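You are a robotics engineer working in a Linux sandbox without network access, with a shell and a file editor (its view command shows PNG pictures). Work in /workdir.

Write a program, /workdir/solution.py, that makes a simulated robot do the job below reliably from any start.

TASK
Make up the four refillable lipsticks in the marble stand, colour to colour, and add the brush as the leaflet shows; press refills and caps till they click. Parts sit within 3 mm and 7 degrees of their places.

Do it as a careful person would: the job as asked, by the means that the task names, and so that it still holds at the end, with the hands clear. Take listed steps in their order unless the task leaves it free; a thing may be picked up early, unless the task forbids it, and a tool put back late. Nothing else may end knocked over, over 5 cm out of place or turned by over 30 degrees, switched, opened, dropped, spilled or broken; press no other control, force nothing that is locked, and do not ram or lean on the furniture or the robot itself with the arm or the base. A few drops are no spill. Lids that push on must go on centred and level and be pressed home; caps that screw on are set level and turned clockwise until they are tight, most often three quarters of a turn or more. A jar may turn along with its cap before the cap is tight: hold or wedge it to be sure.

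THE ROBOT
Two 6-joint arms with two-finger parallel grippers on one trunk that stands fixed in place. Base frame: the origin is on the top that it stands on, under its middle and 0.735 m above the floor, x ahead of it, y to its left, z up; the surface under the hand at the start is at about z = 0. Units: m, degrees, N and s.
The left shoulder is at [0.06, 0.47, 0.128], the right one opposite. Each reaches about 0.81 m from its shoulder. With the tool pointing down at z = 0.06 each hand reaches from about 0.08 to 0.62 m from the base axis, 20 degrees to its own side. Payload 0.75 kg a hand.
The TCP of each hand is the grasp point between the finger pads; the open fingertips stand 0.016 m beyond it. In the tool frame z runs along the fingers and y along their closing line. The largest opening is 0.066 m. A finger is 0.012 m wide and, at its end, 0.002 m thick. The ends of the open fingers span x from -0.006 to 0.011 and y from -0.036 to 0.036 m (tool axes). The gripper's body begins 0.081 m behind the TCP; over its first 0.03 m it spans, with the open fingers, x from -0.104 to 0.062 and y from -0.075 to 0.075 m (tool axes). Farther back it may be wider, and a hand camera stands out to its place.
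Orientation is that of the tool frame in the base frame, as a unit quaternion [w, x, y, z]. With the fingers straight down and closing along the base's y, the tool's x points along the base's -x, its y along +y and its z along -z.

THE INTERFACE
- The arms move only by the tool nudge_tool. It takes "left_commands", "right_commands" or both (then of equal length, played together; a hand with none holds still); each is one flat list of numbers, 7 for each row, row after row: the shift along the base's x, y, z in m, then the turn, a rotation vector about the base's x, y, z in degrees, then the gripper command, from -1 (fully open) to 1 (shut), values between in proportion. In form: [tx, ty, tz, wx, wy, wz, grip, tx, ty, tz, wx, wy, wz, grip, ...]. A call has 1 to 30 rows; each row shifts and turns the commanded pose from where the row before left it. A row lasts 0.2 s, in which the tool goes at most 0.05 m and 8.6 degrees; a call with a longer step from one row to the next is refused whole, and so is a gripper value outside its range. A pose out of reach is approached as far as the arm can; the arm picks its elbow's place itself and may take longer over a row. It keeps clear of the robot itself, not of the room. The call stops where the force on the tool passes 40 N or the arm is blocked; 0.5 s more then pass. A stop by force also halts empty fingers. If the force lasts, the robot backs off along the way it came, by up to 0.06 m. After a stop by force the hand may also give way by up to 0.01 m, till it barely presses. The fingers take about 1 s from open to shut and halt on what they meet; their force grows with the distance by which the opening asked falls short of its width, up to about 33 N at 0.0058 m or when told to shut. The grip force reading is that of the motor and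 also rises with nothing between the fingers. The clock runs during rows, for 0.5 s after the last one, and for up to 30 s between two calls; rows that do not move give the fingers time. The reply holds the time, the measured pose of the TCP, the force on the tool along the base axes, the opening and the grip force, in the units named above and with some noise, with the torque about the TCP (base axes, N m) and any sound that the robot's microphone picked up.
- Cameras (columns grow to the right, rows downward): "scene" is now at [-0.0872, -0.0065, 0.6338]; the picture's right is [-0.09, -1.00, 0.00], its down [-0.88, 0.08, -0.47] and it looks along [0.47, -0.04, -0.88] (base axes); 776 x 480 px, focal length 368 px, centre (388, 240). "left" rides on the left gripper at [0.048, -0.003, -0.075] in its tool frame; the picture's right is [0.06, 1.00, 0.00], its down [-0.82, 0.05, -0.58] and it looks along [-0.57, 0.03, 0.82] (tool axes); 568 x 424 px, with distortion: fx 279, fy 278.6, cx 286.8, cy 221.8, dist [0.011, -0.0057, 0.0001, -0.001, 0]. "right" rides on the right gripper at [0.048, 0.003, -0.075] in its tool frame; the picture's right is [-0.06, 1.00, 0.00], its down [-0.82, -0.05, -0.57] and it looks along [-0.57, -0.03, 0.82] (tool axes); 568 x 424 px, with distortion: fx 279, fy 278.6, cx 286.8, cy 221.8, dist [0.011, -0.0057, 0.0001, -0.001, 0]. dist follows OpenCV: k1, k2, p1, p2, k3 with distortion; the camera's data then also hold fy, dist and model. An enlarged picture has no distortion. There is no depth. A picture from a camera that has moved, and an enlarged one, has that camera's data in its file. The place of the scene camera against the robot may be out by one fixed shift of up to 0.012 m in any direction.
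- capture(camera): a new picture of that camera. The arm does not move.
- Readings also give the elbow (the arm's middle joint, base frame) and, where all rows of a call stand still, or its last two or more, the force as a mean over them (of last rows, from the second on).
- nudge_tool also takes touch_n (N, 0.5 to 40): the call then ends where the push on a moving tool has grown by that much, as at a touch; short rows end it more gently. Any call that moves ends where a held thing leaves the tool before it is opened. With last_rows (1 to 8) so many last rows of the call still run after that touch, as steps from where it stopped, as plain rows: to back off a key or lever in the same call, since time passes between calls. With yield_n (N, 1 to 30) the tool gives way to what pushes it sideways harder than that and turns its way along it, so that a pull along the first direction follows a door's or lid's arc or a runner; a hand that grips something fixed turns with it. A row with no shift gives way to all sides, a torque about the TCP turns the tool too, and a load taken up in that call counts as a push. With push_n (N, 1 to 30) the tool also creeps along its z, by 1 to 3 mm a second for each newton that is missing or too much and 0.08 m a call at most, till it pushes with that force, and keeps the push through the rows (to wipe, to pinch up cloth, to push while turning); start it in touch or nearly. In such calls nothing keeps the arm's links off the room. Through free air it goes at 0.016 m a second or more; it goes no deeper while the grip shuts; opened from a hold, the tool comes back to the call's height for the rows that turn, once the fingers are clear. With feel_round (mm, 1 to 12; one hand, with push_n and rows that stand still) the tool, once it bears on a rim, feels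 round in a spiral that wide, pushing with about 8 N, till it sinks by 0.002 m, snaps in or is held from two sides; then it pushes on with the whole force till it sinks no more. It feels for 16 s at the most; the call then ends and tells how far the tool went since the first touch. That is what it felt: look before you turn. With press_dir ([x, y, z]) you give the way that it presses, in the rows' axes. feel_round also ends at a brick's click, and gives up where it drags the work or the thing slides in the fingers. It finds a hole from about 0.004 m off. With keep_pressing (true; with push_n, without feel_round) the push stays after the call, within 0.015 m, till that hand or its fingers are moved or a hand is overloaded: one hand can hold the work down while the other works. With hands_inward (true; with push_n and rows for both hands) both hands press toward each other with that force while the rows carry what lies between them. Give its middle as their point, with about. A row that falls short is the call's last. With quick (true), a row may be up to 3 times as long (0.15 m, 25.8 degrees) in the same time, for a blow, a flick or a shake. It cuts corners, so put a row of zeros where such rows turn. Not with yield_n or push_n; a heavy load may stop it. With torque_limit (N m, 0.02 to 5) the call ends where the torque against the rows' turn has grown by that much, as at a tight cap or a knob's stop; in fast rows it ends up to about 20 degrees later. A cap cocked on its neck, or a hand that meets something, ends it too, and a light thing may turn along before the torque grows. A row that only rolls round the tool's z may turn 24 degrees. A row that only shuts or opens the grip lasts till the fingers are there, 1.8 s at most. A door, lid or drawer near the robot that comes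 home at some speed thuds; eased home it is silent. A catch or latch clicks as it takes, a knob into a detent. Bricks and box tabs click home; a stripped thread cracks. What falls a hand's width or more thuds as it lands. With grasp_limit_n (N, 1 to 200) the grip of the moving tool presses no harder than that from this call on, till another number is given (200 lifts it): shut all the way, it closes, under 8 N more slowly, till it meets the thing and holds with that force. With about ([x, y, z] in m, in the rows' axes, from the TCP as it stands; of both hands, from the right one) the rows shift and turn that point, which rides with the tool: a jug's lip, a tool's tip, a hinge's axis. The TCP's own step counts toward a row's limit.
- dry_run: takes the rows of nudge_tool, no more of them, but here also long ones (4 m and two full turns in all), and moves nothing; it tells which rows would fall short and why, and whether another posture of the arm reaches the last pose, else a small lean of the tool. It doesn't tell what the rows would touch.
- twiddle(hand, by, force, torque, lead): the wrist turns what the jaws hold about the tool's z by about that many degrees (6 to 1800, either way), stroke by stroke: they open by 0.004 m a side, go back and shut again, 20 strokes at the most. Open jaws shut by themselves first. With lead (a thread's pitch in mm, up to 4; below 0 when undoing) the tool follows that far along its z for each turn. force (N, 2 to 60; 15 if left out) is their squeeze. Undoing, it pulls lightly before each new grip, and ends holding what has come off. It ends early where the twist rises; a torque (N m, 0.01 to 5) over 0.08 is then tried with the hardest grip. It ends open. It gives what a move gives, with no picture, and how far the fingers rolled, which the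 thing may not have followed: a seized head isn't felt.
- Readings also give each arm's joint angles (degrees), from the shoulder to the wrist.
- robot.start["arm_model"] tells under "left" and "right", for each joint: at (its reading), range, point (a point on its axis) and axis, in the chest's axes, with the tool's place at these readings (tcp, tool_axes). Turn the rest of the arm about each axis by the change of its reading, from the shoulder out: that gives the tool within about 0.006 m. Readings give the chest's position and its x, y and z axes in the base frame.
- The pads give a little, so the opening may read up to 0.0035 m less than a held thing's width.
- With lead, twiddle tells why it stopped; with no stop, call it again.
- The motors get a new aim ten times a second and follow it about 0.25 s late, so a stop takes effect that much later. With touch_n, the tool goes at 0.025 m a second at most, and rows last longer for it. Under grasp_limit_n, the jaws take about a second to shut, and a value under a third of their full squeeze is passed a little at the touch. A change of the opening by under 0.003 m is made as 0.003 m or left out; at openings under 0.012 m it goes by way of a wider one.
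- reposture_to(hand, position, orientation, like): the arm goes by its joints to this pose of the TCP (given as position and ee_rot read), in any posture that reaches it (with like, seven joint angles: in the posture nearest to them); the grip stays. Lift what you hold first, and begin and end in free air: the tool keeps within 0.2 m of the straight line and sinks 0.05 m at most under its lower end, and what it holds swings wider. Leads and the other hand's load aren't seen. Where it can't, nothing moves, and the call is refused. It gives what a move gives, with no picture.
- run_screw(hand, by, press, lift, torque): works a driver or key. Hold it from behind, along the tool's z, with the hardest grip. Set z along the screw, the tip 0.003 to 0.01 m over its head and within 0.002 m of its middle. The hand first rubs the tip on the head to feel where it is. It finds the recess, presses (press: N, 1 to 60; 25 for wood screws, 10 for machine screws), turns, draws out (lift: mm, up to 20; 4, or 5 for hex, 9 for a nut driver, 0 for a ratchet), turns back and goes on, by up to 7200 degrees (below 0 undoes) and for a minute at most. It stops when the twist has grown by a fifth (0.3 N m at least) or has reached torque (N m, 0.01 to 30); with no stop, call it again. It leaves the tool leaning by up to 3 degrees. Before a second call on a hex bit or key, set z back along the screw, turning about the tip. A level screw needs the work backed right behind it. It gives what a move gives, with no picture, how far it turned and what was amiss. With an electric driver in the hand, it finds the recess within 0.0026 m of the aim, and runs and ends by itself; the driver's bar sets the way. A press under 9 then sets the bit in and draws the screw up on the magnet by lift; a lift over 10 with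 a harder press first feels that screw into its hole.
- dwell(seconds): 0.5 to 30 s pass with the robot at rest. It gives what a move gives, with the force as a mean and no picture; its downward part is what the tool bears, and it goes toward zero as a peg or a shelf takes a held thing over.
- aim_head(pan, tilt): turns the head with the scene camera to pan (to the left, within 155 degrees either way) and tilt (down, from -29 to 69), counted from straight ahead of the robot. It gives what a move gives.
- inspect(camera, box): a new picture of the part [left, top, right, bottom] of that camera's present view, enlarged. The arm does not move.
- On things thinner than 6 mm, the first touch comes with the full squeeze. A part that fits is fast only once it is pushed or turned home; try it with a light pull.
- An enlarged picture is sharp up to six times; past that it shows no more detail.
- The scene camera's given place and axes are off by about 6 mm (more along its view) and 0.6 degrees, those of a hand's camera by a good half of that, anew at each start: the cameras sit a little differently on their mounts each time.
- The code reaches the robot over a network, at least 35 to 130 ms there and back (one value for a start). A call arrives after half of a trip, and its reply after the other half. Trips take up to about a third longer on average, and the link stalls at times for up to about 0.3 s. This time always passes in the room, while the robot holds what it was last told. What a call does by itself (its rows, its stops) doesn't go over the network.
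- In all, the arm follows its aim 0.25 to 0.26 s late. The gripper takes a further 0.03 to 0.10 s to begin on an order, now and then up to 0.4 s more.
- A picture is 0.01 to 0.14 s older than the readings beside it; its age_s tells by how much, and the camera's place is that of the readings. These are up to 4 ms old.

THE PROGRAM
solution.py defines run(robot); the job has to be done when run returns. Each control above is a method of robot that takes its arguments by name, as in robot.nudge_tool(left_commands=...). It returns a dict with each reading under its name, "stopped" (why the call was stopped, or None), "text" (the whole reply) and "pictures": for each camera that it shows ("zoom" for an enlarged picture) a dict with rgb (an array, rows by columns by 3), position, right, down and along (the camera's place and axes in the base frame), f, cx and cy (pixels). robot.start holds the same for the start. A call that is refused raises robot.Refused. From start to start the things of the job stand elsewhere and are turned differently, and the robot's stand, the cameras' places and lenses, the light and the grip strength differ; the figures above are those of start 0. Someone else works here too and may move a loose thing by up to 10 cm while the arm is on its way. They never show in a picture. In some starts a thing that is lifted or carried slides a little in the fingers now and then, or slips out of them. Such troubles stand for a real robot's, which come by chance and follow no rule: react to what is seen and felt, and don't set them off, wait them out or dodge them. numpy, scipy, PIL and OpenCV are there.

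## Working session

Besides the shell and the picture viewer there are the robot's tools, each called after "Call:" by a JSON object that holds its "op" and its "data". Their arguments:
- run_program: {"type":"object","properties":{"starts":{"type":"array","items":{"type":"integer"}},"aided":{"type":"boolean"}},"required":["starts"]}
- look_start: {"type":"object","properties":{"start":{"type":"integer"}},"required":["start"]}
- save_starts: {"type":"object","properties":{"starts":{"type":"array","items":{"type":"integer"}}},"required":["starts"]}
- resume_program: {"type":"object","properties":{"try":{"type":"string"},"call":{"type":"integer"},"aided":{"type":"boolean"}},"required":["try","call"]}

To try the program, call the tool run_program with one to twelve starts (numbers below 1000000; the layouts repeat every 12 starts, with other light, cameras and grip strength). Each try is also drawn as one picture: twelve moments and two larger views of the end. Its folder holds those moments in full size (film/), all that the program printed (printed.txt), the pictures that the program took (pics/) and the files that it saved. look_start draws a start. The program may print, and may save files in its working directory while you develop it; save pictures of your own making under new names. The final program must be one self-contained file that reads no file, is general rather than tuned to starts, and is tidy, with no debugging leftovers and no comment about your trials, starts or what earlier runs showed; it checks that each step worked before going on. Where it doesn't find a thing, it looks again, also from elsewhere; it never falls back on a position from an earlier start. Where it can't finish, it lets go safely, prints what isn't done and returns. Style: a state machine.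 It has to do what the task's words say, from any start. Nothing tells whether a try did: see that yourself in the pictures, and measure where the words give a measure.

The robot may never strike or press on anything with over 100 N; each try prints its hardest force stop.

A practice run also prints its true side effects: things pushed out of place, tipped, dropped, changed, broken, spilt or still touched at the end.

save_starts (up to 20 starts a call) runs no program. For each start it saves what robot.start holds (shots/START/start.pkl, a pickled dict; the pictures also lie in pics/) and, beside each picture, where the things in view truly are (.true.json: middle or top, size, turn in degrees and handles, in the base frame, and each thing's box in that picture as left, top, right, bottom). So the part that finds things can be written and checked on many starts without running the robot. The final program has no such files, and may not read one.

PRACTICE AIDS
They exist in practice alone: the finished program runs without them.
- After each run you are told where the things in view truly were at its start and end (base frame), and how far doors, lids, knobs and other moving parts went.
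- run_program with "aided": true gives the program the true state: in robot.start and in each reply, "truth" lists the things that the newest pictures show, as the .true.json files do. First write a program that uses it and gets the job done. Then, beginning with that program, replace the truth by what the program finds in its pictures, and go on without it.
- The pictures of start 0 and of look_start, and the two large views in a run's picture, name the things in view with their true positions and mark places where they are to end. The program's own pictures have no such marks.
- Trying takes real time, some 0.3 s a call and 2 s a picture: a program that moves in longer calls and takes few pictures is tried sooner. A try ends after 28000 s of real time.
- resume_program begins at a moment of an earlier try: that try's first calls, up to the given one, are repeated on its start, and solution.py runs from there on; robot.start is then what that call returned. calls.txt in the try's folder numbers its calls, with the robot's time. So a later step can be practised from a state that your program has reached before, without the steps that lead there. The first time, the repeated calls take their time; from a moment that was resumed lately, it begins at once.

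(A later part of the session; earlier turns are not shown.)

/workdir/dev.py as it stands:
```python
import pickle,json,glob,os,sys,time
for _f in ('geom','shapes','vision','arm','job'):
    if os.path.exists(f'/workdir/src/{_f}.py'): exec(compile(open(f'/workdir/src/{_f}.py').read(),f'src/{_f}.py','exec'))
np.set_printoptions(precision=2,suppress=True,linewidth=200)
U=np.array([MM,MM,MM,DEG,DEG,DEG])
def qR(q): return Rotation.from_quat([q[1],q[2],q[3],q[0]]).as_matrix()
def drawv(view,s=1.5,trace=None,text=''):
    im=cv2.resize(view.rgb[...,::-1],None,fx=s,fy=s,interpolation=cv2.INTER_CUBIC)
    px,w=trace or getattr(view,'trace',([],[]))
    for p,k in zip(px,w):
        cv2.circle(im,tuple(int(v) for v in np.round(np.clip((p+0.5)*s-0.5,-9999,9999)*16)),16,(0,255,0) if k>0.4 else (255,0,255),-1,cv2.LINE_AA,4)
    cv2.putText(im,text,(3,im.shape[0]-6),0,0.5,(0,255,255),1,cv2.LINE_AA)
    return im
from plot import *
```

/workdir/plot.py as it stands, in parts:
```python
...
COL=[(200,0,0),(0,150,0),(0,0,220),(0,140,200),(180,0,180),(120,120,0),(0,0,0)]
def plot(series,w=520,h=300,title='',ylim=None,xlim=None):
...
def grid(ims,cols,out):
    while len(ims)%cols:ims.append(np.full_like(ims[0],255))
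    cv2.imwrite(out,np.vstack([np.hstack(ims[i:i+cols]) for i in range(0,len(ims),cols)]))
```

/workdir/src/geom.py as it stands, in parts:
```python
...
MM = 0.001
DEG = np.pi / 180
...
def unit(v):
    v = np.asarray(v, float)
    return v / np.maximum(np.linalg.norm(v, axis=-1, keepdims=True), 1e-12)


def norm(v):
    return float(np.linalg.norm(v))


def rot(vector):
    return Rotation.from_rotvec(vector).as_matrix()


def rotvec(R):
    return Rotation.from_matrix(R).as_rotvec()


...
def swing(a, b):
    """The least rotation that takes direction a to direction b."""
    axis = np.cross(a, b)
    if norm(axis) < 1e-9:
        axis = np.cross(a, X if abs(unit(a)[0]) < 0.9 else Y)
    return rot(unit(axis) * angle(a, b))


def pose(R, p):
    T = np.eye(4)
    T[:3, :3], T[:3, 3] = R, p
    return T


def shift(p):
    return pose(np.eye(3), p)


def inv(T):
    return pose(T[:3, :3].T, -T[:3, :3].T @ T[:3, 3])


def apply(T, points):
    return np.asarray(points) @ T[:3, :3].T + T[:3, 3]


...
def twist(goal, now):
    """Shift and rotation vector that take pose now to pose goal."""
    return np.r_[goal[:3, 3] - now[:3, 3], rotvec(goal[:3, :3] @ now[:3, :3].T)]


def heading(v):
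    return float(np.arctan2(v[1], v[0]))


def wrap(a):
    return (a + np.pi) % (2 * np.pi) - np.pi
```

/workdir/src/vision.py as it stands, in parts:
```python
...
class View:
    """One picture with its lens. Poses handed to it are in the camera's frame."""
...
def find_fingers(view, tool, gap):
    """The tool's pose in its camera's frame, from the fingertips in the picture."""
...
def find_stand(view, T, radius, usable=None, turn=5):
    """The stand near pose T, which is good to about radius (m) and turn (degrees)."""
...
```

```bash
cd /workdir && cat > src/arm.py <<'E'


# ---------------------------------------------------------------- arms

class Chain:
    """The kinematics of one arm."""

    def __init__(self, model, chest):
        self.used = [i for i, (low, high) in enumerate(model["range"]) if high > low]
        self.zero, self.limits = (np.radians(model[key])[self.used] for key in ("at", "range"))
        self.points, self.axes = np.array(model["point"])[self.used] + chest, unit(model["axis"])[self.used]
        self.tool = pose(Rotation.from_matrix(np.transpose(model["tool_axes"])).as_matrix(), model["tcp"] + chest)

    def forward(self, q):
        """The tool's pose, its Jacobian and the joints' places."""
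        T, points, axes = np.eye(4), [], []
        for R, point, axis in zip(rot(self.axes * (q - self.zero)[:, None]), self.points, self.axes):
            points.append(apply(T, point))
            axes.append(T[:3, :3] @ axis)
            T = T @ pose(R, point - R @ point)
        T, points, axes = T @ self.tool, np.array(points), np.array(axes)
        return T, np.c_[np.cross(axes, T[:3, 3] - points), axes].T, points

    def solve(self, goal, q):
        """The joint angles near q that come closest to the goal."""
        for _ in range(40):
            T, J, _ = self.forward(q)
            error = twist(goal, T)
            if np.abs(error).max() < 1e-6:
                break
            step = np.linalg.solve(J.T @ J + 1e-6 * np.eye(6), J.T @ error)
            q = q + step * min(1, 0.4 / np.abs(step).max())
        return q

    def posture(self, goal):
        """The elbow-up, unflipped posture for the goal, and how far it is from any joint's limit."""
        q = self.zero.copy()
        q[0] += self.axes[0, 2] * wrap(heading(goal[:3, 3] - self.points[0]) - heading(self.tool[:3, 3] - self.points[0]))
        q[1:5] = np.radians([15, 90, 0, 75])
        T = self.forward(q)[0]
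        upright = swing(goal[:3, 2], T[:3, 2]) @ goal[:3, :3]
        q[5] += rotvec(upright @ T[:3, :3].T) @ T[:3, 2] * np.sign(self.axes[5] @ self.tool[:3, 2])
        q = wrap(self.solve(goal, q))
        if np.abs(twist(goal, self.forward(q)[0])).max() > 1e-3:
            return q, -np.pi
        return q, min((q - self.limits[:, 0]).min(), (self.limits[:, 1] - q).min(), q[4] - 10 * DEG)


class Hand:
    """One arm with its gripper and camera. Poses are true ones: the readings with their measured error taken off."""

    widest = 66 * MM
    ignored = np.array([0.05, 0.05, 0.05, 0.15, 0.15, 0.3]) * DEG

    def __init__(self, robot, name):
        self.robot, self.name = robot, name
        self.chain = Chain(robot.start["arm_model"][name], np.array(robot.start["chest position"]))
        self.offset, self.skew = np.zeros(3), np.eye(3)
        self.friction = np.array([0.55, 1.3, 0.95, 0.4, 0.3, 0.4]) * DEG
        self.way, self.grip = np.zeros(6), -1.0
        self.read(robot.start)
        self.mount = inv(View(robot.start["pictures"][name]).given) @ self.reading

    def read(self, reply):
        w, x, y, z = reply[self.name + "_ee_rot"]
        self.reading = pose(Rotation.from_quat([x, y, z, w]).as_matrix(), reply[self.name + "_position"])
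        self.q = self.chain.solve(self.reading, np.radians(reply[self.name + "_joint angles"])[self.chain.used])
        self.gap, self.force = reply[self.name + "_finger_gap"], np.array(reply[self.name + "_force"])
        self.reply = reply

    @property
    def tool(self):
        return pose(self.skew @ self.reading[:3, :3], self.reading[:3, 3] + self.offset)

    @property
    def camera(self):
        return self.tool @ inv(self.mount)

    def locate(self, camera):
        """Correct the readings so that the hand's camera has this pose."""
        tool = camera @ self.mount
        self.offset, self.skew = tool[:3, 3] - self.reading[:3, 3], tool[:3, :3] @ self.reading[:3, :3].T

    def as_read(self, T):
        return pose(self.skew.T @ T[:3, :3], T[:3, 3] - self.offset)

    def look(self, box=(0, 0, 568, 424)):
        return View(self.robot.inspect(camera=self.name, box=[int(v) for v in box])["pictures"]["zoom"])

    def play(self, steps, rests=2, **options):
        """Send rows of shifts and turns, then rest. Returns why the arm stopped early, if it did."""
        rows = [[*step[:3], *step[3:] / DEG, self.grip] for step in [*steps, *np.zeros((rests, 6))]]
        for first in range(0, len(rows), 30):
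            numbers = [float(v) for row in rows[first:first + 30] for v in row]
            self.read(self.robot.nudge_tool(**{self.name + "_commands": numbers}, **options))
            if self.reply["stopped"]:
                return self.reply["stopped"]
        return None

    def slack(self, q):
        """How far each joint's command must change before the joint turns round; the shoulder's grows with reach."""
        reach = norm((self.chain.forward(q)[0][:3, 3] - self.chain.points[0])[:2])
        return self.friction * [1, np.clip(reach / 0.47, 0.5, 1.3), 1, 1, 1, 1]

    def follow(self, postures, **options):
        """Run through the postures, taking up the friction's slack wherever a joint turns round."""
        slack, last = self.slack(postures[-1]), self.q
        aims = [self.chain.forward(last + self.way * slack / 2)[0]]
        for q in postures:
            moves = np.abs(q - last) > self.ignored * (self.way * (q - last) <= 0)
            self.way, last = np.where(moves, np.sign(q - last), self.way), np.where(moves, q, last)
            aims.append(self.chain.forward(last + self.way * slack / 2)[0])
        steps = []
        for step in map(twist, aims[1:], aims):
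            count = int(max(norm(step[:3]) / 0.048, norm(step[3:]) / (8.3 * DEG))) + 1
            steps += [step / count] * count
        return self.play(steps, **options)

    def move(self, goal, stride=0.03, **options):
        """Take the TCP to the goal along a straight line."""
        goal, start, q = self.as_read(goal), self.reading, self.q
        change = twist(goal, start)
        end = self.chain.solve(goal, q) if norm(change[3:]) < 0.3 and norm(change[:3]) < 0.1 else self.chain.posture(goal)[0]
        count = int(max(norm(change[:3]) / stride, np.abs(end - q).max() / (7 * DEG))) + 1
        postures = []
        for share in np.arange(1, count + 1) / count:
            between = q + share * (end - q)
            T = pose(self.chain.forward(between)[0][:3, :3], start[:3, 3] + share * change[:3])
            postures.append(self.chain.solve(T, between))
        return self.follow(postures, **options)

    def settle(self, goal, within, point=np.zeros(3), tries=6):
        """Correct the pose till the given point of the tool is within this distance of its place."""
        for _ in range(tries):
            miss = apply(goal, point) - apply(self.tool, point)
            self.log.append(np.r_[miss / MM, twist(goal, self.tool)[3:] / DEG])  #DEV
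            if norm(miss * [1, 1, 0.6]) < within and norm(twist(goal, self.tool)[3:]) < 0.8 * DEG:
                return True
            before, way = self.q, self.way
            wanted = self.chain.solve(self.as_read(goal), before)
            if self.follow([wanted], rests=1):
                return False
            turned = (self.way * way < 0) & (np.abs(wanted - before) < 1.5 * DEG)
            short = np.clip((wanted - self.q) * self.way, -0.3 * DEG, 0.3 * DEG)
            self.friction = np.clip(self.friction + 0.5 * short * turned, 0.1 * DEG, 2.2 * DEG)
        return False
    log = []  #DEV

    def open(self, gap):
        self.grip = float(np.clip(1 - 2 * gap / self.widest, -1, 1))
        self.play([], rests=3)

    def shut(self, **options):
        self.grip = 1.0
        self.play([], rests=3, **options)
E
cat > build.sh <<'E'
#!/bin/bash
# dev build: modules + given experiment files
cd /workdir; cat src/geom.py src/shapes.py src/vision.py src/arm.py "$@" > solution.py; python3 -m py_compile solution.py
E
chmod +x build.sh
cat > e.py <<'E'

import pickle
np.set_printoptions(precision=2,suppress=True,linewidth=200)
U=np.array([MM,MM,MM,DEG,DEG,DEG])
DOWN=np.diag([-1.,1,-1])
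def truth(r,name): return [t for t in r['truth'] if t['name']==name][0] if isinstance(r['truth'],list) else None
def run(robot):
    print(str(robot.start['truth'])[:600])
    tr=robot.start['truth']
    th=[t for t in (tr['things'] if isinstance(tr,dict) else tr) if t['name']=='marble stand'][0]
    Ts=pose(rot(Z*th['yaw']*DEG),[*th['centre'][:2],0.026])
    L,R=Hand(robot,'left'),Hand(robot,'right')
    R.move(pose(DOWN,[0.3,-0.4,0.25]))
    L.move(pose(DOWN,[0.3,0.2,0.2]))
    L.mount,sh=find_fingers(L.look([130,100,430,324]),L.mount,L.gap);print('mount',sh)
    Rd=rot(Z*(th['yaw']+90)*DEG)@DOWN
    G=pose(Rd,Ts[:3,3]+[0,0,0.08])
    L.move(G)
    T,sh=find_stand(L.look(),inv(L.camera)@Ts,30*MM);L.locate(Ts@inv(T));print('stand',sh,L.offset/MM,rotvec(L.skew)/DEG)
    def meas(tag):
        T,sh=find_stand(L.look(),inv(L.camera)@Ts,5*MM)
        print(tag,(L.q-q0)/DEG,'hidden',twist(Ts@inv(T)@L.mount,L.tool)/U,'%.2f'%sh)
    L.move(G);L.settle(G,0.6*MM);q0=L.q.copy();meas('base')
    for j in (3,4,5,0):
        for d in (1,2,3,2,1,0,-1,-2,-3,-2,-1,0):
            q=q0.copy();q[j]+=d*DEG*(0.5 if j==0 else 1);L.follow([q]);meas('j%d %d'%(j,d))
    rng=np.random.default_rng(0)
    for k in range(10):
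        g=shift(np.r_[rng.uniform(-1,1,2)*[0.01,0.09],0])@G
        L.log.clear();L.move(g);ok=L.settle(g,0.5*MM);print('settle',ok,[np.round(norm(a[:3]),1) for a in L.log],L.log[-1],L.friction/DEG)
        g=shift([0,0,-0.025])@g;L.move(g,stride=0.008);print('   down',twist(g,L.tool)/U);meas('  ')
E
./build.sh e.py
```

```text
(no output)
```

Call:
{"op": "run_program", "data": {"starts": [0,5], "aided": true}}

```text
start 0: the program ran to its end; ended at 165 s after 190 calls; force stops 0; side effects: none; picture: runs/008_start0/film.png
truly, at the start (base frame, m): marble stand middle [0.15, -0.011, 0.013], turned -98.0 degrees; lipstick case middle [0.058, 0.287, 0.019], turned -88.0 degrees; lipstick case middle [0.123, 0.197, 0.019], turned -88.0 degrees; lipstick case middle [0.059, 0.202, 0.019], turned -88.0 degrees; lipstick case middle [0.118, 0.284, 0.019], turned -88.0 degrees; short lip brush middle [0.225, -0.282, 0.017], turned -10.0 degrees; lipstick refill middle [0.154, -0.234, 0.032], turned -100.0 degrees; refill case cap middle [0.241, 0.203, 0.028], turned -88.0 degrees; lipstick refill middle [0.07, -0.219, 0.032], turned -50.0 degrees; refill case cap middle [0.18, 0.293, 0.028], turned -88.0 degrees; lipstick refill middle [0.156, -0.306, 0.032], turned 0.0 degrees; refill case cap middle [0.242, 0.289, 0.028], turned -88.0 degrees; lipstick refill middle [0.072, -0.29, 0.032], turned 50.0 degrees; refill case cap middle [0.181, 0.207, 0.028], turned -88.0 degrees; refill leaflet middle [0.523, 0.021, 0.133], turned -94.0 degrees; case tray middle [0.15, 0.246, 0.008], turned -88.0 degrees
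truly, at the end (base frame, m): marble stand middle [0.15, -0.011, 0.013], turned -98.0 degrees; lipstick case middle [0.058, 0.287, 0.019], turned -88.0 degrees; lipstick case middle [0.123, 0.197, 0.019], turned -88.0 degrees; lipstick case middle [0.059, 0.202, 0.019], turned -88.0 degrees; lipstick case middle [0.118, 0.284, 0.019], turned -88.0 degrees; short lip brush middle [0.225, -0.282, 0.017], turned -10.0 degrees; lipstick refill middle [0.154, -0.234, 0.032], turned -100.0 degrees; refill case cap middle [0.241, 0.203, 0.028], turned -88.0 degrees; lipstick refill middle [0.07, -0.219, 0.032], turned -50.0 degrees; refill case cap middle [0.18, 0.293, 0.028], turned -88.0 degrees; lipstick refill middle [0.156, -0.306, 0.032], turned 0.0 degrees; refill case cap middle [0.242, 0.289, 0.028], turned -88.0 degrees; lipstick refill middle [0.072, -0.29, 0.032], turned 50.0 degrees; refill case cap middle [0.181, 0.207, 0.028], turned -88.0 degrees; refill tray middle [0.138, -0.267, 0.009], turned -100.0 degrees; case tray middle [0.15, 0.246, 0.008], turned -88.0 degrees
loat64(2.2), np.float64(1.0), np.float64(2.0)] [ 0.42 -1.35  1.47 -0.43 -0.36  0.32] [0.59 1.53 0.93 0.1  0.27 0.3 ]
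   down [ 0.02  0.05 -0.43  0.05  0.18 -0.05]
   [ -2.31 -12.19  24.55  -0.71 -12.6   -1.5 ] hidden [-1.81 -0.17 -1.72  0.45 -0.63  0.84] 0.71
settle False [np.float64(2.6), np.float64(1.7), np.float64(0.9), np.float64(1.0), np.float64(0.8), np.float64(0.6)] [ 0.48 -0.33 -0.23 -0.3  -0.14  0.31] [0.59 1.37 0.94 0.1  0.25 0.34]
   down [-0.32 -0.53 -0.23  0.26  0.05 -0.29]
   [-1.06 -6.82 16.1  -0.39 -9.61 -0.37] hidden [-0.97  0.1  -1.52  0.37 -0.27  0.53] 0.65
settle True [np.float64(1.3), np.float64(1.3), np.float64(2.7), np.float64(1.2), np.float64(1.8), np.float64(0.3)] [ 0.02 -0.03  0.27  0.01 -0.4  -0.27] [0.73 1.39 0.91 0.19 0.21 0.17]
   down [ 0.12 -0.13 -1.23  0.28 -0.05  0.4 ]
   [ -1.83 -13.26  26.01  -0.41 -13.12  -1.55] hidden [-2.01 -0.13 -1.66  0.58 -0.48  0.93] 0.68
settle False [np.float64(3.9), np.float64(8.1), np.float64(7.3), np.float64(5.0), np.float64(9.5), np.float64(13.9)] [  0.87  -4.65 -13.03   1.31   0.1   -0.09] [0.75 1.41 1.06 0.19 0.21 0.25]
   down [ 1.17 -1.05 -4.03 -0.19 -0.04 -0.04]
   [  1.11  30.06 -51.5   -0.18  21.64  -0.85] hidden [ 1.67  1.44  0.18 -0.26 -0.24 -1.76] 0.81
settle True [np.float64(15.6), np.float64(16.4), np.float64(0.4)] [-0.2  -0.3   0.27 -0.07 -0.04  0.18] [0.69 1.41 1.06 0.19 0.26 0.25]
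   down [-0.1  -1.5   0.17 -0.32 -0.15 -0.15]
   [  0.78  25.45 -41.63  -0.04  16.53  -0.65] hidden [ 1.72  1.    0.09 -0.24 -0.17 -1.56] 0.81
settle False [np.float64(3.1), np.float64(0.8), np.float64(1.0), np.float64(0.7), np.float64(0.9), np.float64(0.5)] [ 0.54 -0.02 -0.03  0.16  0.06 -0.05] [0.7  1.5  1.18 0.19 0.26 0.25]
   down [ 0.74 -1.62  0.97 -0.31 -0.25  0.31]
   [  0.67  15.11 -21.87   0.09   7.13  -0.52] hidden [ 0.93  0.63 -0.66 -0.08  0.03 -0.79] 0.77
settle True [np.float64(3.8), np.float64(1.8), np.float64(1.2), np.float64(2.7), np.float64(1.7), np.float64(0.7)] [-0.19  0.22  0.67 -0.08 -0.15  0.19] [0.7  1.41 1.04 0.15 0.3  0.25]
   down [ 1.21 -0.88 -0.53  0.29  0.06  0.4 ]
   [-0.72 -0.53  5.61 -0.29 -5.43 -1.07] hidden [-0.03  0.23 -1.23  0.2   0.1   0.24] 0.69
settle False [np.float64(1.1), np.float64(1.6), np.float64(1.5), np.float64(1.7), np.float64(0.6), np.float64(2.1)] [ 0.35 -2.06 -0.33 -0.19  0.08 -0.16] [0.64 1.52 1.27 0.1  0.16 0.31]
   down [ 0.85 -1.66  1.57 -0.41  0.09  0.08]
   [ 0.98  3.88 -1.52 -0.33 -1.9   0.75] hidden [ 0.2   0.4  -0.99  0.21  0.35 -0.03] 0.69

start 5: the program ran to its end; ended at 188 s after 195 calls; force stops 0; side effects: none; picture: runs/008_start5/film.png
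truly, at the start (base frame, m): marble stand middle [0.163, -0.031, 0.013], turned -76.0 degrees; lipstick case middle [0.086, 0.264, 0.019], turned -91.0 degrees; lipstick case middle [0.147, 0.17, 0.019], turned -91.0 degrees; lipstick case middle [0.083, 0.179, 0.019], turned -91.0 degrees; lipstick case middle [0.146, 0.258, 0.019], turned -91.0 degrees; short lip brush middle [0.23, -0.276, 0.017], turned 0.0 degrees; lipstick refill middle [0.151, -0.242, 0.032], turned -90.0 degrees; refill case cap middle [0.265, 0.171, 0.028], turned -91.0 degrees; lipstick refill middle [0.066, -0.242, 0.032], turned -40.0 degrees; refill case cap middle [0.208, 0.263, 0.028], turned -91.0 degrees; lipstick refill middle [0.166, -0.312, 0.032], turned 10.0 degrees; refill case cap middle [0.27, 0.257, 0.028], turned -91.0 degrees; lipstick refill middle [0.081, -0.312, 0.032], turned 60.0 degrees; refill case cap middle [0.205, 0.178, 0.028], turned -91.0 degrees; refill leaflet middle [0.455, 0.007, 0.133], turned -89.0 degrees; case tray middle [0.176, 0.218, 0.008], turned -91.0 degrees
truly, at the end (base frame, m): marble stand middle [0.163, -0.031, 0.013], turned -76.0 degrees; lipstick case middle [0.086, 0.264, 0.019], turned -91.0 degrees; lipstick case middle [0.147, 0.17, 0.019], turned -91.0 degrees; lipstick case middle [0.083, 0.179, 0.019], turned -91.0 degrees; lipstick case middle [0.146, 0.258, 0.019], turned -91.0 degrees; short lip brush middle [0.23, -0.276, 0.017], turned 0.0 degrees; lipstick refill middle [0.151, -0.242, 0.032], turned -90.0 degrees; refill case cap middle [0.265, 0.171, 0.028], turned -91.0 degrees; lipstick refill middle [0.066, -0.242, 0.032], turned -40.0 degrees; refill case cap middle [0.208, 0.263, 0.028], turned -91.0 degrees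; lipstick refill middle [0.166, -0.312, 0.032], turned 10.0 degrees; refill case cap middle [0.27, 0.257, 0.028], turned -91.0 degrees; lipstick refill middle [0.081, -0.312, 0.032], turned 60.0 degrees; refill case cap middle [0.205, 0.178, 0.028], turned -91.0 degrees; refill tray middle [0.141, -0.277, 0.009], turned -90.0 degrees; case tray middle [0.176, 0.218, 0.008], turned -91.0 degrees
 np.float64(1.4)] [ 0.18 -0.57  1.25 -0.1  -0.24 -0.55] [0.7  1.51 0.79 0.1  0.1  0.33]
   down [ 0.18 -0.07 -0.85  0.15  0.37  0.5 ]
   [ -2.65 -12.91  25.83  -0.43 -13.26  -3.26] hidden [-0.14 -0.36  0.3   0.63 -0.32 -0.13] 0.88
settle False [np.float64(2.4), np.float64(0.7), np.float64(0.8), np.float64(1.0), np.float64(1.2), np.float64(1.4)] [-0.05 -0.25  1.35  0.21  0.03 -0.31] [0.61 1.63 0.75 0.11 0.1  0.33]
   down [-0.25 -0.35 -0.85  0.29  0.27  0.04]
   [ -1.25  -7.34  16.88  -0.34 -10.01  -1.35] hidden [ 0.14  0.08 -0.08  0.23  0.19 -0.19] 0.82
settle True [np.float64(2.7), np.float64(1.8), np.float64(0.4)] [-0.11  0.35 -0.15 -0.01 -0.11  0.04] [0.64 1.53 0.75 0.17 0.15 0.39]
   down [-0.41 -1.15 -0.05  0.19  0.14 -0.07]
   [ -2.31 -13.92  27.59  -0.19 -13.98  -2.46] hidden [-0.03 -0.56  0.12  0.71 -0.27 -0.24] 0.86
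settle False [np.float64(35.2), np.float64(24.5), np.float64(23.7), np.float64(22.6), np.float64(29.7), np.float64(20.8)] [  3.94 -19.97   4.05  -0.15   0.1   -0.08] [0.69 1.62 0.75 0.15 0.1  0.39]
   down [  2.44 -14.37 -14.75   1.12   0.15  -0.19]
   [  1.15  27.01 -48.51  -0.11  20.17   2.17] hidden [-1.31  1.42 -0.09 -0.25  0.03  0.41] 0.73
settle False [np.float64(21.4), np.float64(15.9), np.float64(24.1), np.float64(15.1), np.float64(31.3), np.float64(20.4)] [  2.37 -13.92 -14.75   1.78   0.36   0.06] [0.69 1.77 0.75 0.18 0.1  0.35]
   down [ 1.57 -8.62  1.15 -0.06  0.34 -0.2 ]
   [  1.14  28.8  -48.99  -0.55  19.98   2.05] hidden [-1.    1.23 -0.38 -0.23 -0.06  0.42] 0.74
settle False [np.float64(5.3), np.float64(0.7), np.float64(0.8), np.float64(0.8), np.float64(1.1), np.float64(0.6)] [ 0.51  0.16 -0.35  0.13 -0.33  0.27] [0.67 1.62 0.88 0.1  0.1  0.35]
   down [ 0.41 -1.04 -1.65 -0.01 -0.11  0.15]
   [  0.77  17.01 -26.57  -0.12   9.4    1.09] hidden [-0.76  0.43 -0.06 -0.14 -0.19  0.11] 0.71
settle False [np.float64(4.3), np.float64(3.0), np.float64(1.6), np.float64(4.3), np.float64(1.8), np.float64(0.7)] [-0.62  0.2   0.15 -0.25 -0.03  0.04] [0.62 1.52 0.58 0.1  0.1  0.35]
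   down [-0.22 -0.6   0.95 -0.1  -0.24  0.04]
   [-1.09 -0.12  5.04  0.03 -4.89 -1.14] hidden [-0.22 -0.15 -0.23  0.26  0.06 -0.17] 0.80
settle False [np.float64(2.6), np.float64(3.1), np.float64(1.2), np.float64(0.8), np.float64(0.9), np.float64(2.2)] [-0.09  0.82 -2.05  0.42  0.18 -0.07] [0.64 1.62 0.74 0.14 0.33 0.42]
   down [ 0.41  0.82 -0.15  0.23 -0.2   0.15]
   [ 0.73  3.99 -2.36  0.04 -1.99  0.66] hidden [-0.27  0.07 -0.48  0.05 -0.02 -0.02] 0.72
```

```bash
cd /workdir && cut -c1-170 runs/008_start0/printed.txt | head -56; echo; cut -c1-170 runs/008_start5/printed.txt | sed -n 2,52p
```

```text
[{'name': 'marble stand', 'centre': [0.15, -0.011, 0.013], 'size': [0.25, 0.07, 0.026], 'yaw': -98.0, 'tilt': 0, 'foot_top_z': [0.0, 0.026]}, {'name': 'lipstick case', 'c
mount 1.0
stand 0.6855983772819473 [-7.45 -1.86  4.53] [-2.87  3.92  1.23]
base [0. 0. 0. 0. 0. 0.] hidden [-0.16  0.46 -0.91  0.17  0.19 -0.24] 0.72
j3 1 [-0.03  0.21 -0.35  0.79  0.33 -0.06] hidden [-0.19  0.43 -0.95  0.07  0.19 -0.15] 0.72
j3 2 [-0.06 -0.28  0.36  2.06 -0.65 -0.05] hidden [-0.29  0.2  -0.21  0.16  0.08 -0.13] 0.71
j3 3 [ 0.03 -0.16  0.15  3.08  0.16  0.07] hidden [-0.46  0.01 -0.4   0.07  0.04 -0.17] 0.68
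j3 2 [ 0.08  0.19 -0.09  2.15 -0.05 -0.05] hidden [-0.13  0.12 -0.42  0.01  0.06 -0.07] 0.68
j3 1 [ 0.05  0.23 -0.19  0.74  0.38  0.02] hidden [-0.27  0.49 -0.8   0.08  0.17 -0.18] 0.70
j3 0 [ 0.07  0.09 -0.02 -0.03  0.04  0.07] hidden [-0.13  0.55 -0.88  0.21  0.19 -0.14] 0.71
j3 -1 [-0.1  -0.11 -0.12 -0.85 -0.22  0.05] hidden [-0.19  0.82 -1.29  0.18  0.19 -0.2 ] 0.74
j3 -2 [-0.09 -0.12  0.24 -2.29 -0.09  0.2 ] hidden [-0.39  0.87 -1.71  0.18  0.27 -0.35] 0.75
j3 -3 [-0.02  0.14 -0.32 -2.79  0.33  0.08] hidden [-0.37  1.18 -1.55  0.22  0.21 -0.33] 0.76
j3 -2 [ 0.05  0.04 -0.33 -1.97  0.05  0.14] hidden [-0.49  0.94 -1.53  0.12  0.24 -0.38] 0.74
j3 -1 [ 0.1  -0.17  0.27 -1.04 -0.22  0.07] hidden [-0.32  0.67 -1.15  0.23  0.25 -0.24] 0.72
j3 0 [ 0.09 -0.02  0.11  0.17  0.19  0.05] hidden [-0.48  0.52 -1.01  0.14  0.1  -0.2 ] 0.71
j4 1 [-0.11  0.    0.07 -0.02  0.98  0.09] hidden [-0.35  0.54 -1.09  0.17  0.23 -0.23] 0.70
j4 2 [-0.02  0.03 -0.06 -0.32  1.84  0.07] hidden [-0.62  0.4  -1.22  0.16  0.25 -0.22] 0.71
j4 3 [ 0.04  0.08 -0.08  0.41  3.29  0.2 ] hidden [-0.81  0.51 -1.43  0.11  0.22 -0.23] 0.68
j4 2 [ 0.07 -0.16  0.17 -0.37  1.55  0.08] hidden [-0.66  0.43 -1.13  0.21  0.23 -0.24] 0.70
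j4 1 [ 0.11  0.14 -0.04  0.19  1.14  0.16] hidden [-0.68  0.47 -1.37  0.16  0.17 -0.24] 0.71
j4 0 [-0.09  0.11 -0.39 -0.17  0.01  0.16] hidden [-0.11  0.4  -0.98  0.15  0.31 -0.23] 0.72
j4 -1 [-0.12 -0.31  0.44  0.41 -1.33  0.1 ] hidden [-0.03  0.24 -0.7   0.11  0.11 -0.2 ] 0.71
j4 -2 [-0.02  0.01  0.25 -0.25 -2.2   0.12] hidden [ 0.28  0.72 -0.92  0.21  0.1  -0.23] 0.74
j4 -3 [ 0.02  0.18 -0.28  0.2  -2.68  0.19] hidden [ 0.03  0.6  -0.6   0.07  0.12 -0.31] 0.73
j4 -2 [ 0.05  0.02  0.02 -0.36 -2.01  0.07] hidden [ 0.06  0.86 -0.82  0.17  0.12 -0.22] 0.73
j4 -1 [ 0.12 -0.04  0.12  0.25 -0.6   0.1 ] hidden [-0.28  0.55 -0.55  0.15  0.11 -0.2 ] 0.70
j4 0 [-0.09 -0.12 -0.33  0.14 -0.11  0.1 ] hidden [-0.    0.53 -1.04  0.21  0.17 -0.28] 0.73
j5 1 [-0.09 -0.09  0.3  -0.33 -0.27  0.79] hidden [-0.2   0.49 -1.09  0.22  0.13 -0.2 ] 0.72
j5 2 [ 0.21  0.26 -0.14  0.02  0.08  2.16] hidden [-0.34  0.53 -0.89  0.14  0.23 -0.22] 0.72
j5 3 [ 0.01 -0.01 -0.17  0.17  0.31  2.84] hidden [-0.19  0.66 -0.87  0.12  0.18 -0.2 ] 0.72
j5 2 [-0.01 -0.1   0.   -0.27 -0.01  2.33] hidden [-0.41  0.45 -1.14  0.12  0.24 -0.23] 0.73
j5 1 [ 0.01 -0.02  0.3   0.16 -0.33  1.05] hidden [-0.28  0.52 -0.94  0.1   0.27 -0.23] 0.71
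j5 0 [-0.1  -0.01  0.2   0.05  0.05 -0.22] hidden [-0.08  0.42 -1.08  0.16  0.27 -0.17] 0.71
j5 -1 [-0.15  0.12 -0.32  0.09  0.18 -1.1 ] hidden [-0.39  0.59 -0.95  0.16  0.2  -0.28] 0.71
j5 -2 [ 0.13 -0.06 -0.06 -0.23 -0.11 -2.01] hidden [-0.47  0.41 -0.96  0.18  0.09 -0.17] 0.71
j5 -3 [ 0.04 -0.02  0.29  0.39 -0.26 -3.23] hidden [-0.09  0.34 -0.87  0.15  0.13 -0.12] 0.71
j5 -2 [ 0.05  0.02 -0.07 -0.34  0.27 -1.62] hidden [-0.39  0.5  -0.89  0.21  0.25 -0.26] 0.72
j5 -1 [ 0.   -0.    0.04  0.06 -0.41 -1.38] hidden [-0.14  0.46 -1.15  0.21  0.14 -0.17] 0.72
j5 0 [ 0.04  0.11 -0.06 -0.02  0.54  0.25] hidden [-0.26  0.57 -0.97  0.12  0.28 -0.15] 0.70
j0 1 [ 0.35  0.04  0.06  0.24 -0.02  0.32] hidden [-0.61  0.44 -0.78  0.19  0.11 -0.23] 0.70
j0 2 [ 1.09 -0.08 -0.38 -0.27 -0.28  0.09] hidden [-0.51  0.73 -1.05  0.16  0.01 -0.3 ] 0.70
j0 3 [ 1.6  -0.13  0.33 -0.14  0.05 -0.09] hidden [-0.75  0.79 -0.97  0.21  0.12 -0.27] 0.68
j0 2 [ 1.01  0.11 -0.19  0.19  0.38 -0.19] hidden [-0.59  0.64 -1.1   0.16  0.15 -0.2 ] 0.70
j0 1 [ 0.5  -0.07  0.04 -0.02 -0.33 -0.17] hidden [-0.11  0.41 -1.07  0.2   0.2  -0.23] 0.71
j0 0 [-0.07 -0.05  0.29 -0.09  0.08 -0.27] hidden [-0.19  0.45 -1.12  0.1   0.24 -0.25] 0.71
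j0 -1 [-0.54  0.06 -0.07 -0.05  0.09 -0.42] hidden [ 0.05  0.57 -0.98  0.19  0.24 -0.15] 0.72
j0 -2 [-1.04  0.05 -0.1  -0.04  0.13  0.12] hidden [ 0.23  0.5  -0.99  0.13  0.26 -0.27] 0.75
j0 -3 [-1.43  0.09 -0.17 -0.08  0.25  0.07] hidden [ 0.26  0.39 -0.86  0.01  0.33 -0.19] 0.74
j0 -2 [-1.02 -0.22  0.17 -0.18 -0.26  0.28] hidden [-0.07  0.55 -1.24  0.04  0.23 -0.26] 0.76
j0 -1 [-0.68  0.05  0.04  0.53  0.15  0.26] hidden [-0.31  0.52 -0.99  0.07  0.1  -0.22] 0.72
j0 0 [ 0.04  0.08  0.07 -0.36 -0.1   0.23] hidden [-0.47  0.49 -1.16  0.18  0.2  -0.13] 0.72
settle True [np.float64(1.4), np.float64(1.8), np.float64(1.4), np.float64(0.3)] [-0.11 -0.18 -0.13  0.07  0.3   0.29] [0.63 1.46 1.   0.34 0.31 0.4 ]
   down [ 0.29 -2.18  0.47 -0.32 -0.26 -0.14]
   [  0.52  10.26 -13.1    0.08   3.22   0.06] hidden [ 0.42  0.74 -0.81 -0.18 -0.23 -0.59] 0.74
settle False [np.float64(3.8), np.float64(12.5), np.float64(2.1), np.float64(5.0), np.float64(4.8), np.float64(15.2)] [ -0.13  -2.37 -15.03   0.62   0.37  -0.42] [0.6  1.

mount 0.9879518072289156
stand 0.8207739307535642 [1.38 0.96 0.75] [ 0.56 -1.55  1.22]
base [0. 0. 0. 0. 0. 0.] hidden [-0.18  0.25 -0.32  0.09  0.07  0.01] 0.78
j3 1 [-0.02 -0.08  0.13  0.72 -0.21 -0.13] hidden [-0.26  0.28 -0.36  0.13  0.07 -0.03] 0.78
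j3 2 [-0.02  0.12 -0.26  2.3   0.39 -0.21] hidden [-0.3   0.28 -0.32  0.11 -0.02  0.05] 0.76
j3 3 [-0.02  0.05 -0.24  2.93  0.04 -0.19] hidden [-0.32  0.31 -0.59  0.2   0.02  0.04] 0.74
j3 2 [-0.04 -0.12  0.35  1.88 -0.37 -0.2 ] hidden [-0.43  0.13 -0.46  0.12  0.12  0.04] 0.75
j3 1 [-0.06  0.23 -0.39  1.37  0.42 -0.11] hidden [-0.22  0.4  -0.24  0.14 -0.02 -0.07] 0.76
j3 0 [-0.03 -0.19  0.37 -0.22 -0.31 -0.12] hidden [-0.07  0.15 -0.03 -0.01  0.06 -0.02] 0.79
j3 -1 [ 0.15 -0.24  0.29 -1.15 -0.17 -0.26] hidden [-0.27  0.01  0.01  0.13  0.06  0.09] 0.81
j3 -2 [ 0.06  0.28 -0.5  -1.66  0.51 -0.16] hidden [-0.1   0.1  -0.03  0.16 -0.05  0.03] 0.81
j3 -3 [-0.1   0.3  -0.3  -3.04  0.14 -0.24] hidden [-0.3   0.11  0.14 -0.03 -0.09  0.04] 0.83
j3 -2 [-0.05 -0.33  0.39 -2.18 -0.4  -0.19] hidden [-0.23  0.22 -0.03  0.03  0.07  0.04] 0.83
j3 -1 [-0.06 -0.23  0.4  -1.05 -0.16 -0.25] hidden [-0.2  -0.13 -0.12  0.04  0.11  0.05] 0.81
j3 0 [ 0.03  0.25 -0.55 -0.24  0.39 -0.15] hidden [-0.    0.23 -0.21 -0.01  0.07  0.02] 0.80
j4 1 [ 0.08  0.14 -0.16  0.11  1.18 -0.03] hidden [-0.21  0.09 -0.27  0.06  0.06 -0.06] 0.77
j4 2 [ 0.05 -0.3   0.59  0.37  1.71 -0.21] hidden [-0.11  0.11 -0.17  0.08 -0.02 -0.01] 0.77
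j4 3 [-0.05 -0.11 -0.12  0.17  2.9  -0.24] hidden [-0.05  0.2  -0.16  0.13 -0.17  0.1 ] 0.78
j4 2 [-0.07  0.05  0.21 -0.21  1.69 -0.14] hidden [-0.21  0.05  0.09  0.14  0.05 -0.02] 0.80
j4 1 [-0.09  0.28 -0.55 -0.15  1.64 -0.15] hidden [-0.15  0.14 -0.1   0.04  0.07 -0.02] 0.80
j4 0 [ 0.08 -0.14  0.34  0.13 -0.3  -0.18] hidden [-0.26  0.1  -0.25  0.09  0.14  0.01] 0.79
j4 -1 [ 0.05  0.12 -0.18 -0.02 -0.86 -0.07] hidden [-0.16  0.22 -0.1   0.02  0.08 -0.04] 0.80
j4 -2 [ 0.1   0.04 -0.03 -0.01 -2.09 -0.04] hidden [-0.09  0.29 -0.35  0.09  0.25 -0.  ] 0.78
j4 -3 [-0.03 -0.12  0.17  0.11 -3.15 -0.09] hidden [-0.31  0.08 -0.37  0.05  0.23  0.  ] 0.78
j4 -2 [-0.12 -0.09  0.12  0.35 -2.18 -0.09] hidden [-0.23  0.12 -0.14  0.05  0.21 -0.02] 0.77
j4 -1 [-0.07  0.06 -0.08 -0.11 -1.14 -0.07] hidden [-0.16  0.05 -0.13  0.07  0.28  0.03] 0.80
j4 0 [-0.06  0.01  0.13 -0.14  0.08 -0.04] hidden [-0.04  0.18 -0.32  0.12  0.08 -0.03] 0.80
j5 1 [-0.02 -0.05 -0.45 -0.24  0.57  1.06] hidden [-0.35  0.17 -0.02  0.13  0.11 -0.03] 0.80
j5 2 [ 0.15 -0.13  0.26 -0.22 -0.29  1.8 ] hidden [ 0.11  0.1  -0.15  0.16  0.02 -0.07] 0.78
j5 3 [ 0.02  0.19 -0.01  0.2   0.13  3.01] hidden [-0.33  0.08 -0.17  0.15  0.01  0.06] 0.78
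j5 2 [-0.03  0.14 -0.32  0.09  0.37  2.4 ] hidden [ 0.04  0.21 -0.08  0.1   0.1  -0.05] 0.80
j5 1 [-0.04 -0.25  0.31 -0.21 -0.33  1.03] hidden [-0.25  0.08  0.04  0.05  0.14  0.04] 0.78
j5 0 [-0.08  0.03 -0.01 -0.12 -0.03  0.05] hidden [-0.2   0.17 -0.23  0.14  0.04  0.02] 0.78
j5 -1 [-0.07  0.18 -0.19  0.56  0.21 -1.29] hidden [-0.11  0.35 -0.12  0.07  0.09 -0.04] 0.78
j5 -2 [-0.07 -0.16  0.43 -0.08 -0.47 -2.15] hidden [-0.2   0.16 -0.3   0.06  0.05 -0.02] 0.80
j5 -3 [-0.03 -0.09 -0.06 -0.11  0.18 -3.  ] hidden [-0.15  0.36 -0.22  0.13  0.03 -0.06] 0.80
j5 -2 [ 0.1   0.29 -0.16 -0.27  0.21 -1.82] hidden [-0.23  0.2  -0.14 -0.03  0.09 -0.01] 0.78
j5 -1 [ 0.09  0.12 -0.17  0.    0.07 -1.06] hidden [-0.3   0.33 -0.28 -0.01  0.05  0.05] 0.77
j5 0 [ 0.1  -0.09  0.15  0.   -0.06 -0.13] hidden [-0.1   0.2  -0.15  0.17  0.03 -0.01] 0.78
j0 1 [ 0.29 -0.04  0.06 -0.06 -0.6   0.06] hidden [-0.13  0.2  -0.15  0.05  0.18  0.04] 0.77
j0 2 [ 0.92  0.01 -0.21  0.18  0.66  0.1 ] hidden [-0.21  0.19 -0.16  0.08 -0.06  0.  ] 0.76
j0 3 [ 1.67  0.    0.07 -0.23 -0.12  0.32] hidden [-0.35  0.01 -0.18  0.05 -0.07  0.07] 0.74
j0 2 [ 0.99  0.13 -0.51  0.15  0.04 -0.29] hidden [-0.25  0.11 -0.29  0.08  0.07  0.07] 0.76
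j0 1 [ 0.59 -0.09  0.41  0.11 -0.2  -0.12] hidden [-0.14  0.11 -0.2   0.08  0.02 -0.11] 0.77
j0 0 [-0.15 -0.09  0.37  0.35 -0.24 -0.44] hidden [ 0.13  0.17 -0.15  0.05  0.11 -0.02] 0.79
j0 -1 [-0.44 -0.14 -0.21 -0.1   0.22  0.28] hidden [-0.1   0.19 -0.32  0.15  0.09  0.  ] 0.81
j0 -2 [-0.92 -0.02  0.16 -0.23 -0.16  0.26] hidden [-0.06 -0.03 -0.1   0.14  0.08  0.06] 0.83
j0 -3 [-1.5   0.15 -0.15 -0.03  0.24  0.36] hidden [-0.17  0.09 -0.01  0.1   0.09 -0.01] 0.83
j0 -2 [-1.09 -0.23  0.45  0.04 -0.55 -0.07] hidden [-0.01 -0.05  0.04  0.16  0.09 -0.07] 0.82
j0 -1 [-0.51  0.08 -0.41 -0.01  0.45 -0.14] hidden [-0.09 -0.04 -0.13  0.13  0.11  0.03] 0.80
j0 0 [-0.09  0.14 -0.22 -0.    0.08 -0.09] hidden [-0.2   0.21 -0.35  0.15  0.18 -0.05] 0.78
```

```bash
cd /workdir && cat > e.py <<'E'

import pickle
np.set_printoptions(precision=2,suppress=True,linewidth=200)
U=np.array([MM,MM,MM,DEG,DEG,DEG])
DOWN=np.diag([-1.,1,-1])
def run(robot):
    L,R=Hand(robot,'left'),Hand(robot,'right')
    R.move(pose(DOWN,[0.3,-0.4,0.25]))
    L.move(pose(DOWN,[0.3,0.2,0.2]))
    G=pose(DOWN,[0.15,0,0.1]);L.move(G);L.move(G)
    q0=L.q.copy();c=q0.copy();rng=np.random.default_rng(0);out=[]
    amp=np.array([0.6,1.2,1.0,0.6,0.6,0.6])*DEG
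    for mode,n,rests in (('fast',1,1),('slow',5,1),('single',2,3)):
        for k in range(60):
            new=q0+rng.uniform(-1,1,6)*amp
            if mode=='single':
                j=k//10;new=c.copy();new[j]=q0[j]+rng.uniform(-1,1)*amp[j]
            st=twist(L.chain.forward(new)[0],L.chain.forward(c)[0]);c=new
            L.play([st/n]*n,rests=rests);out.append(np.r_[c-q0,L.q-q0]/DEG)
    for k in range(6):
        L.play([],rests=5);out.append(np.r_[c-q0,L.q-q0]/DEG)
    pickle.dump(np.array(out),open('id.pkl','wb'))
E
./build.sh e.py; cat plot.py | head -30
```

```text
import cv2,numpy as np
COL=[(200,0,0),(0,150,0),(0,0,220),(0,140,200),(180,0,180),(120,120,0),(0,0,0)]
def plot(series,w=520,h=300,title='',ylim=None,xlim=None):
    im=np.full((h,w,3),255,np.uint8)
    xs=np.concatenate([s[0] for s in series]);ys=np.concatenate([s[1] for s in series])
    x0,x1=xlim or (xs.min(),xs.max());y0,y1=ylim or (ys.min(),ys.max());y1+=1e-9;x1+=1e-9
    f=lambda x,y:(int(40+(x-x0)/(x1-x0)*(w-50)),int(h-20-(y-y0)/(y1-y0)*(h-40)))
    for t in np.linspace(y0,y1,9):
        cv2.line(im,f(x0,t),f(x1,t),(225,225,225),1);cv2.putText(im,'%.2f'%t,(0,f(x0,t)[1]+3),0,0.35,(0,0,0),1)
    for t in np.linspace(x0,x1,6): cv2.putText(im,'%.1f'%t,(f(t,y0)[0]-10,h-5),0,0.35,(0,0,0),1)
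    for i,s in enumerate(series):
        p=[f(x,y) for x,y in zip(s[0],s[1])]
        for a,b in zip(p,p[1:]):cv2.line(im,a,b,COL[i%7],1,cv2.LINE_AA)
        for a in p:cv2.circle(im,a,1,COL[i%7],-1)
    cv2.putText(im,title,(45,13),0,0.45,(0,0,0),1)
    return im
def grid(ims,cols,out):
    while len(ims)%cols:ims.append(np.full_like(ims[0],255))
    cv2.imwrite(out,np.vstack([np.hstack(ims[i:i+cols]) for i in range(0,len(ims),cols)]))
```

Call:
{"op": "run_program", "data": {"starts": [0], "aided": true}}

```text
start 0: the program ran to its end; ended at 275 s after 190 calls; force stops 0; side effects: none; picture: runs/009_start0/film.png
truly, at the start (base frame, m): marble stand middle [0.15, -0.011, 0.013], turned -98.0 degrees; lipstick case middle [0.058, 0.287, 0.019], turned -88.0 degrees; lipstick case middle [0.123, 0.197, 0.019], turned -88.0 degrees; lipstick case middle [0.059, 0.202, 0.019], turned -88.0 degrees; lipstick case middle [0.118, 0.284, 0.019], turned -88.0 degrees; short lip brush middle [0.225, -0.282, 0.017], turned -10.0 degrees; lipstick refill middle [0.154, -0.234, 0.032], turned -100.0 degrees; refill case cap middle [0.241, 0.203, 0.028], turned -88.0 degrees; lipstick refill middle [0.07, -0.219, 0.032], turned -50.0 degrees; refill case cap middle [0.18, 0.293, 0.028], turned -88.0 degrees; lipstick refill middle [0.156, -0.306, 0.032], turned 0.0 degrees; refill case cap middle [0.242, 0.289, 0.028], turned -88.0 degrees; lipstick refill middle [0.072, -0.29, 0.032], turned 50.0 degrees; refill case cap middle [0.181, 0.207, 0.028], turned -88.0 degrees; refill leaflet middle [0.523, 0.021, 0.133], turned -94.0 degrees; case tray middle [0.15, 0.246, 0.008], turned -88.0 degrees
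truly, at the end (base frame, m): marble stand middle [0.15, -0.011, 0.013], turned -98.0 degrees; lipstick case middle [0.058, 0.287, 0.019], turned -88.0 degrees; lipstick case middle [0.123, 0.197, 0.019], turned -88.0 degrees; lipstick case middle [0.059, 0.202, 0.019], turned -88.0 degrees; lipstick case middle [0.118, 0.284, 0.019], turned -88.0 degrees; short lip brush middle [0.225, -0.282, 0.017], turned -10.0 degrees; lipstick refill middle [0.154, -0.234, 0.032], turned -100.0 degrees; refill case cap middle [0.241, 0.203, 0.028], turned -88.0 degrees; lipstick refill middle [0.07, -0.219, 0.032], turned -50.0 degrees; refill case cap middle [0.18, 0.293, 0.028], turned -88.0 degrees; lipstick refill middle [0.156, -0.306, 0.032], turned 0.0 degrees; refill case cap middle [0.242, 0.289, 0.028], turned -88.0 degrees; lipstick refill middle [0.072, -0.29, 0.032], turned 50.0 degrees; refill case cap middle [0.181, 0.207, 0.028], turned -88.0 degrees; case tray middle [0.15, 0.246, 0.008], turned -88.0 degrees; refill tray middle [0.138, -0.267, 0.009], turned -100.0 degrees
```

```bash
cd /workdir && cat > an8.py <<'E'
from dev import *
o=pickle.load(open('runs/009_start0/id.pkl','rb'))
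ims=[]
for j in range(6):
    c,q=o[:,j],o[:,6+j];dc=np.r_[0,np.diff(c)];dq=np.r_[0,np.diff(q)]
    im=plot([(np.arange(len(c)),c-q)],w=760,h=200,title='j%d lag'%j)
    im2=np.full((200,600,3),255,np.uint8)
    lo,hi=(c-q).min(),(c-q).max()
    for k in range(1,len(c)):
        cv2.circle(im2,(int(300+dq[k]*200),int(180-160*(c[k]-q[k]-lo)/(hi-lo))),2,COL[min(k//60,3)],-1)
    cv2.line(im2,(300,0),(300,200),(0,0,0))
    ims.append(np.hstack([im,im2]))
grid(ims,1,'v/a.png')
print(o[-8:,6:])
E
python3 an8.py
```

```text
[[-0.59 -0.58  1.29 -0.1  -0.84  0.12]
 [-0.54 -0.59  1.31 -0.21 -0.87  0.2 ]
 [-0.54 -0.6   1.3  -0.21 -0.86  0.2 ]
 [-0.54 -0.6   1.29 -0.21 -0.84  0.2 ]
 [-0.54 -0.6   1.29 -0.21 -0.84  0.2 ]
 [-0.56 -0.59  1.22 -0.21 -0.79  0.17]
 [-0.56 -0.59  1.22 -0.21 -0.79  0.17]
 [-0.56 -0.59  1.21 -0.21 -0.77  0.17]]
```

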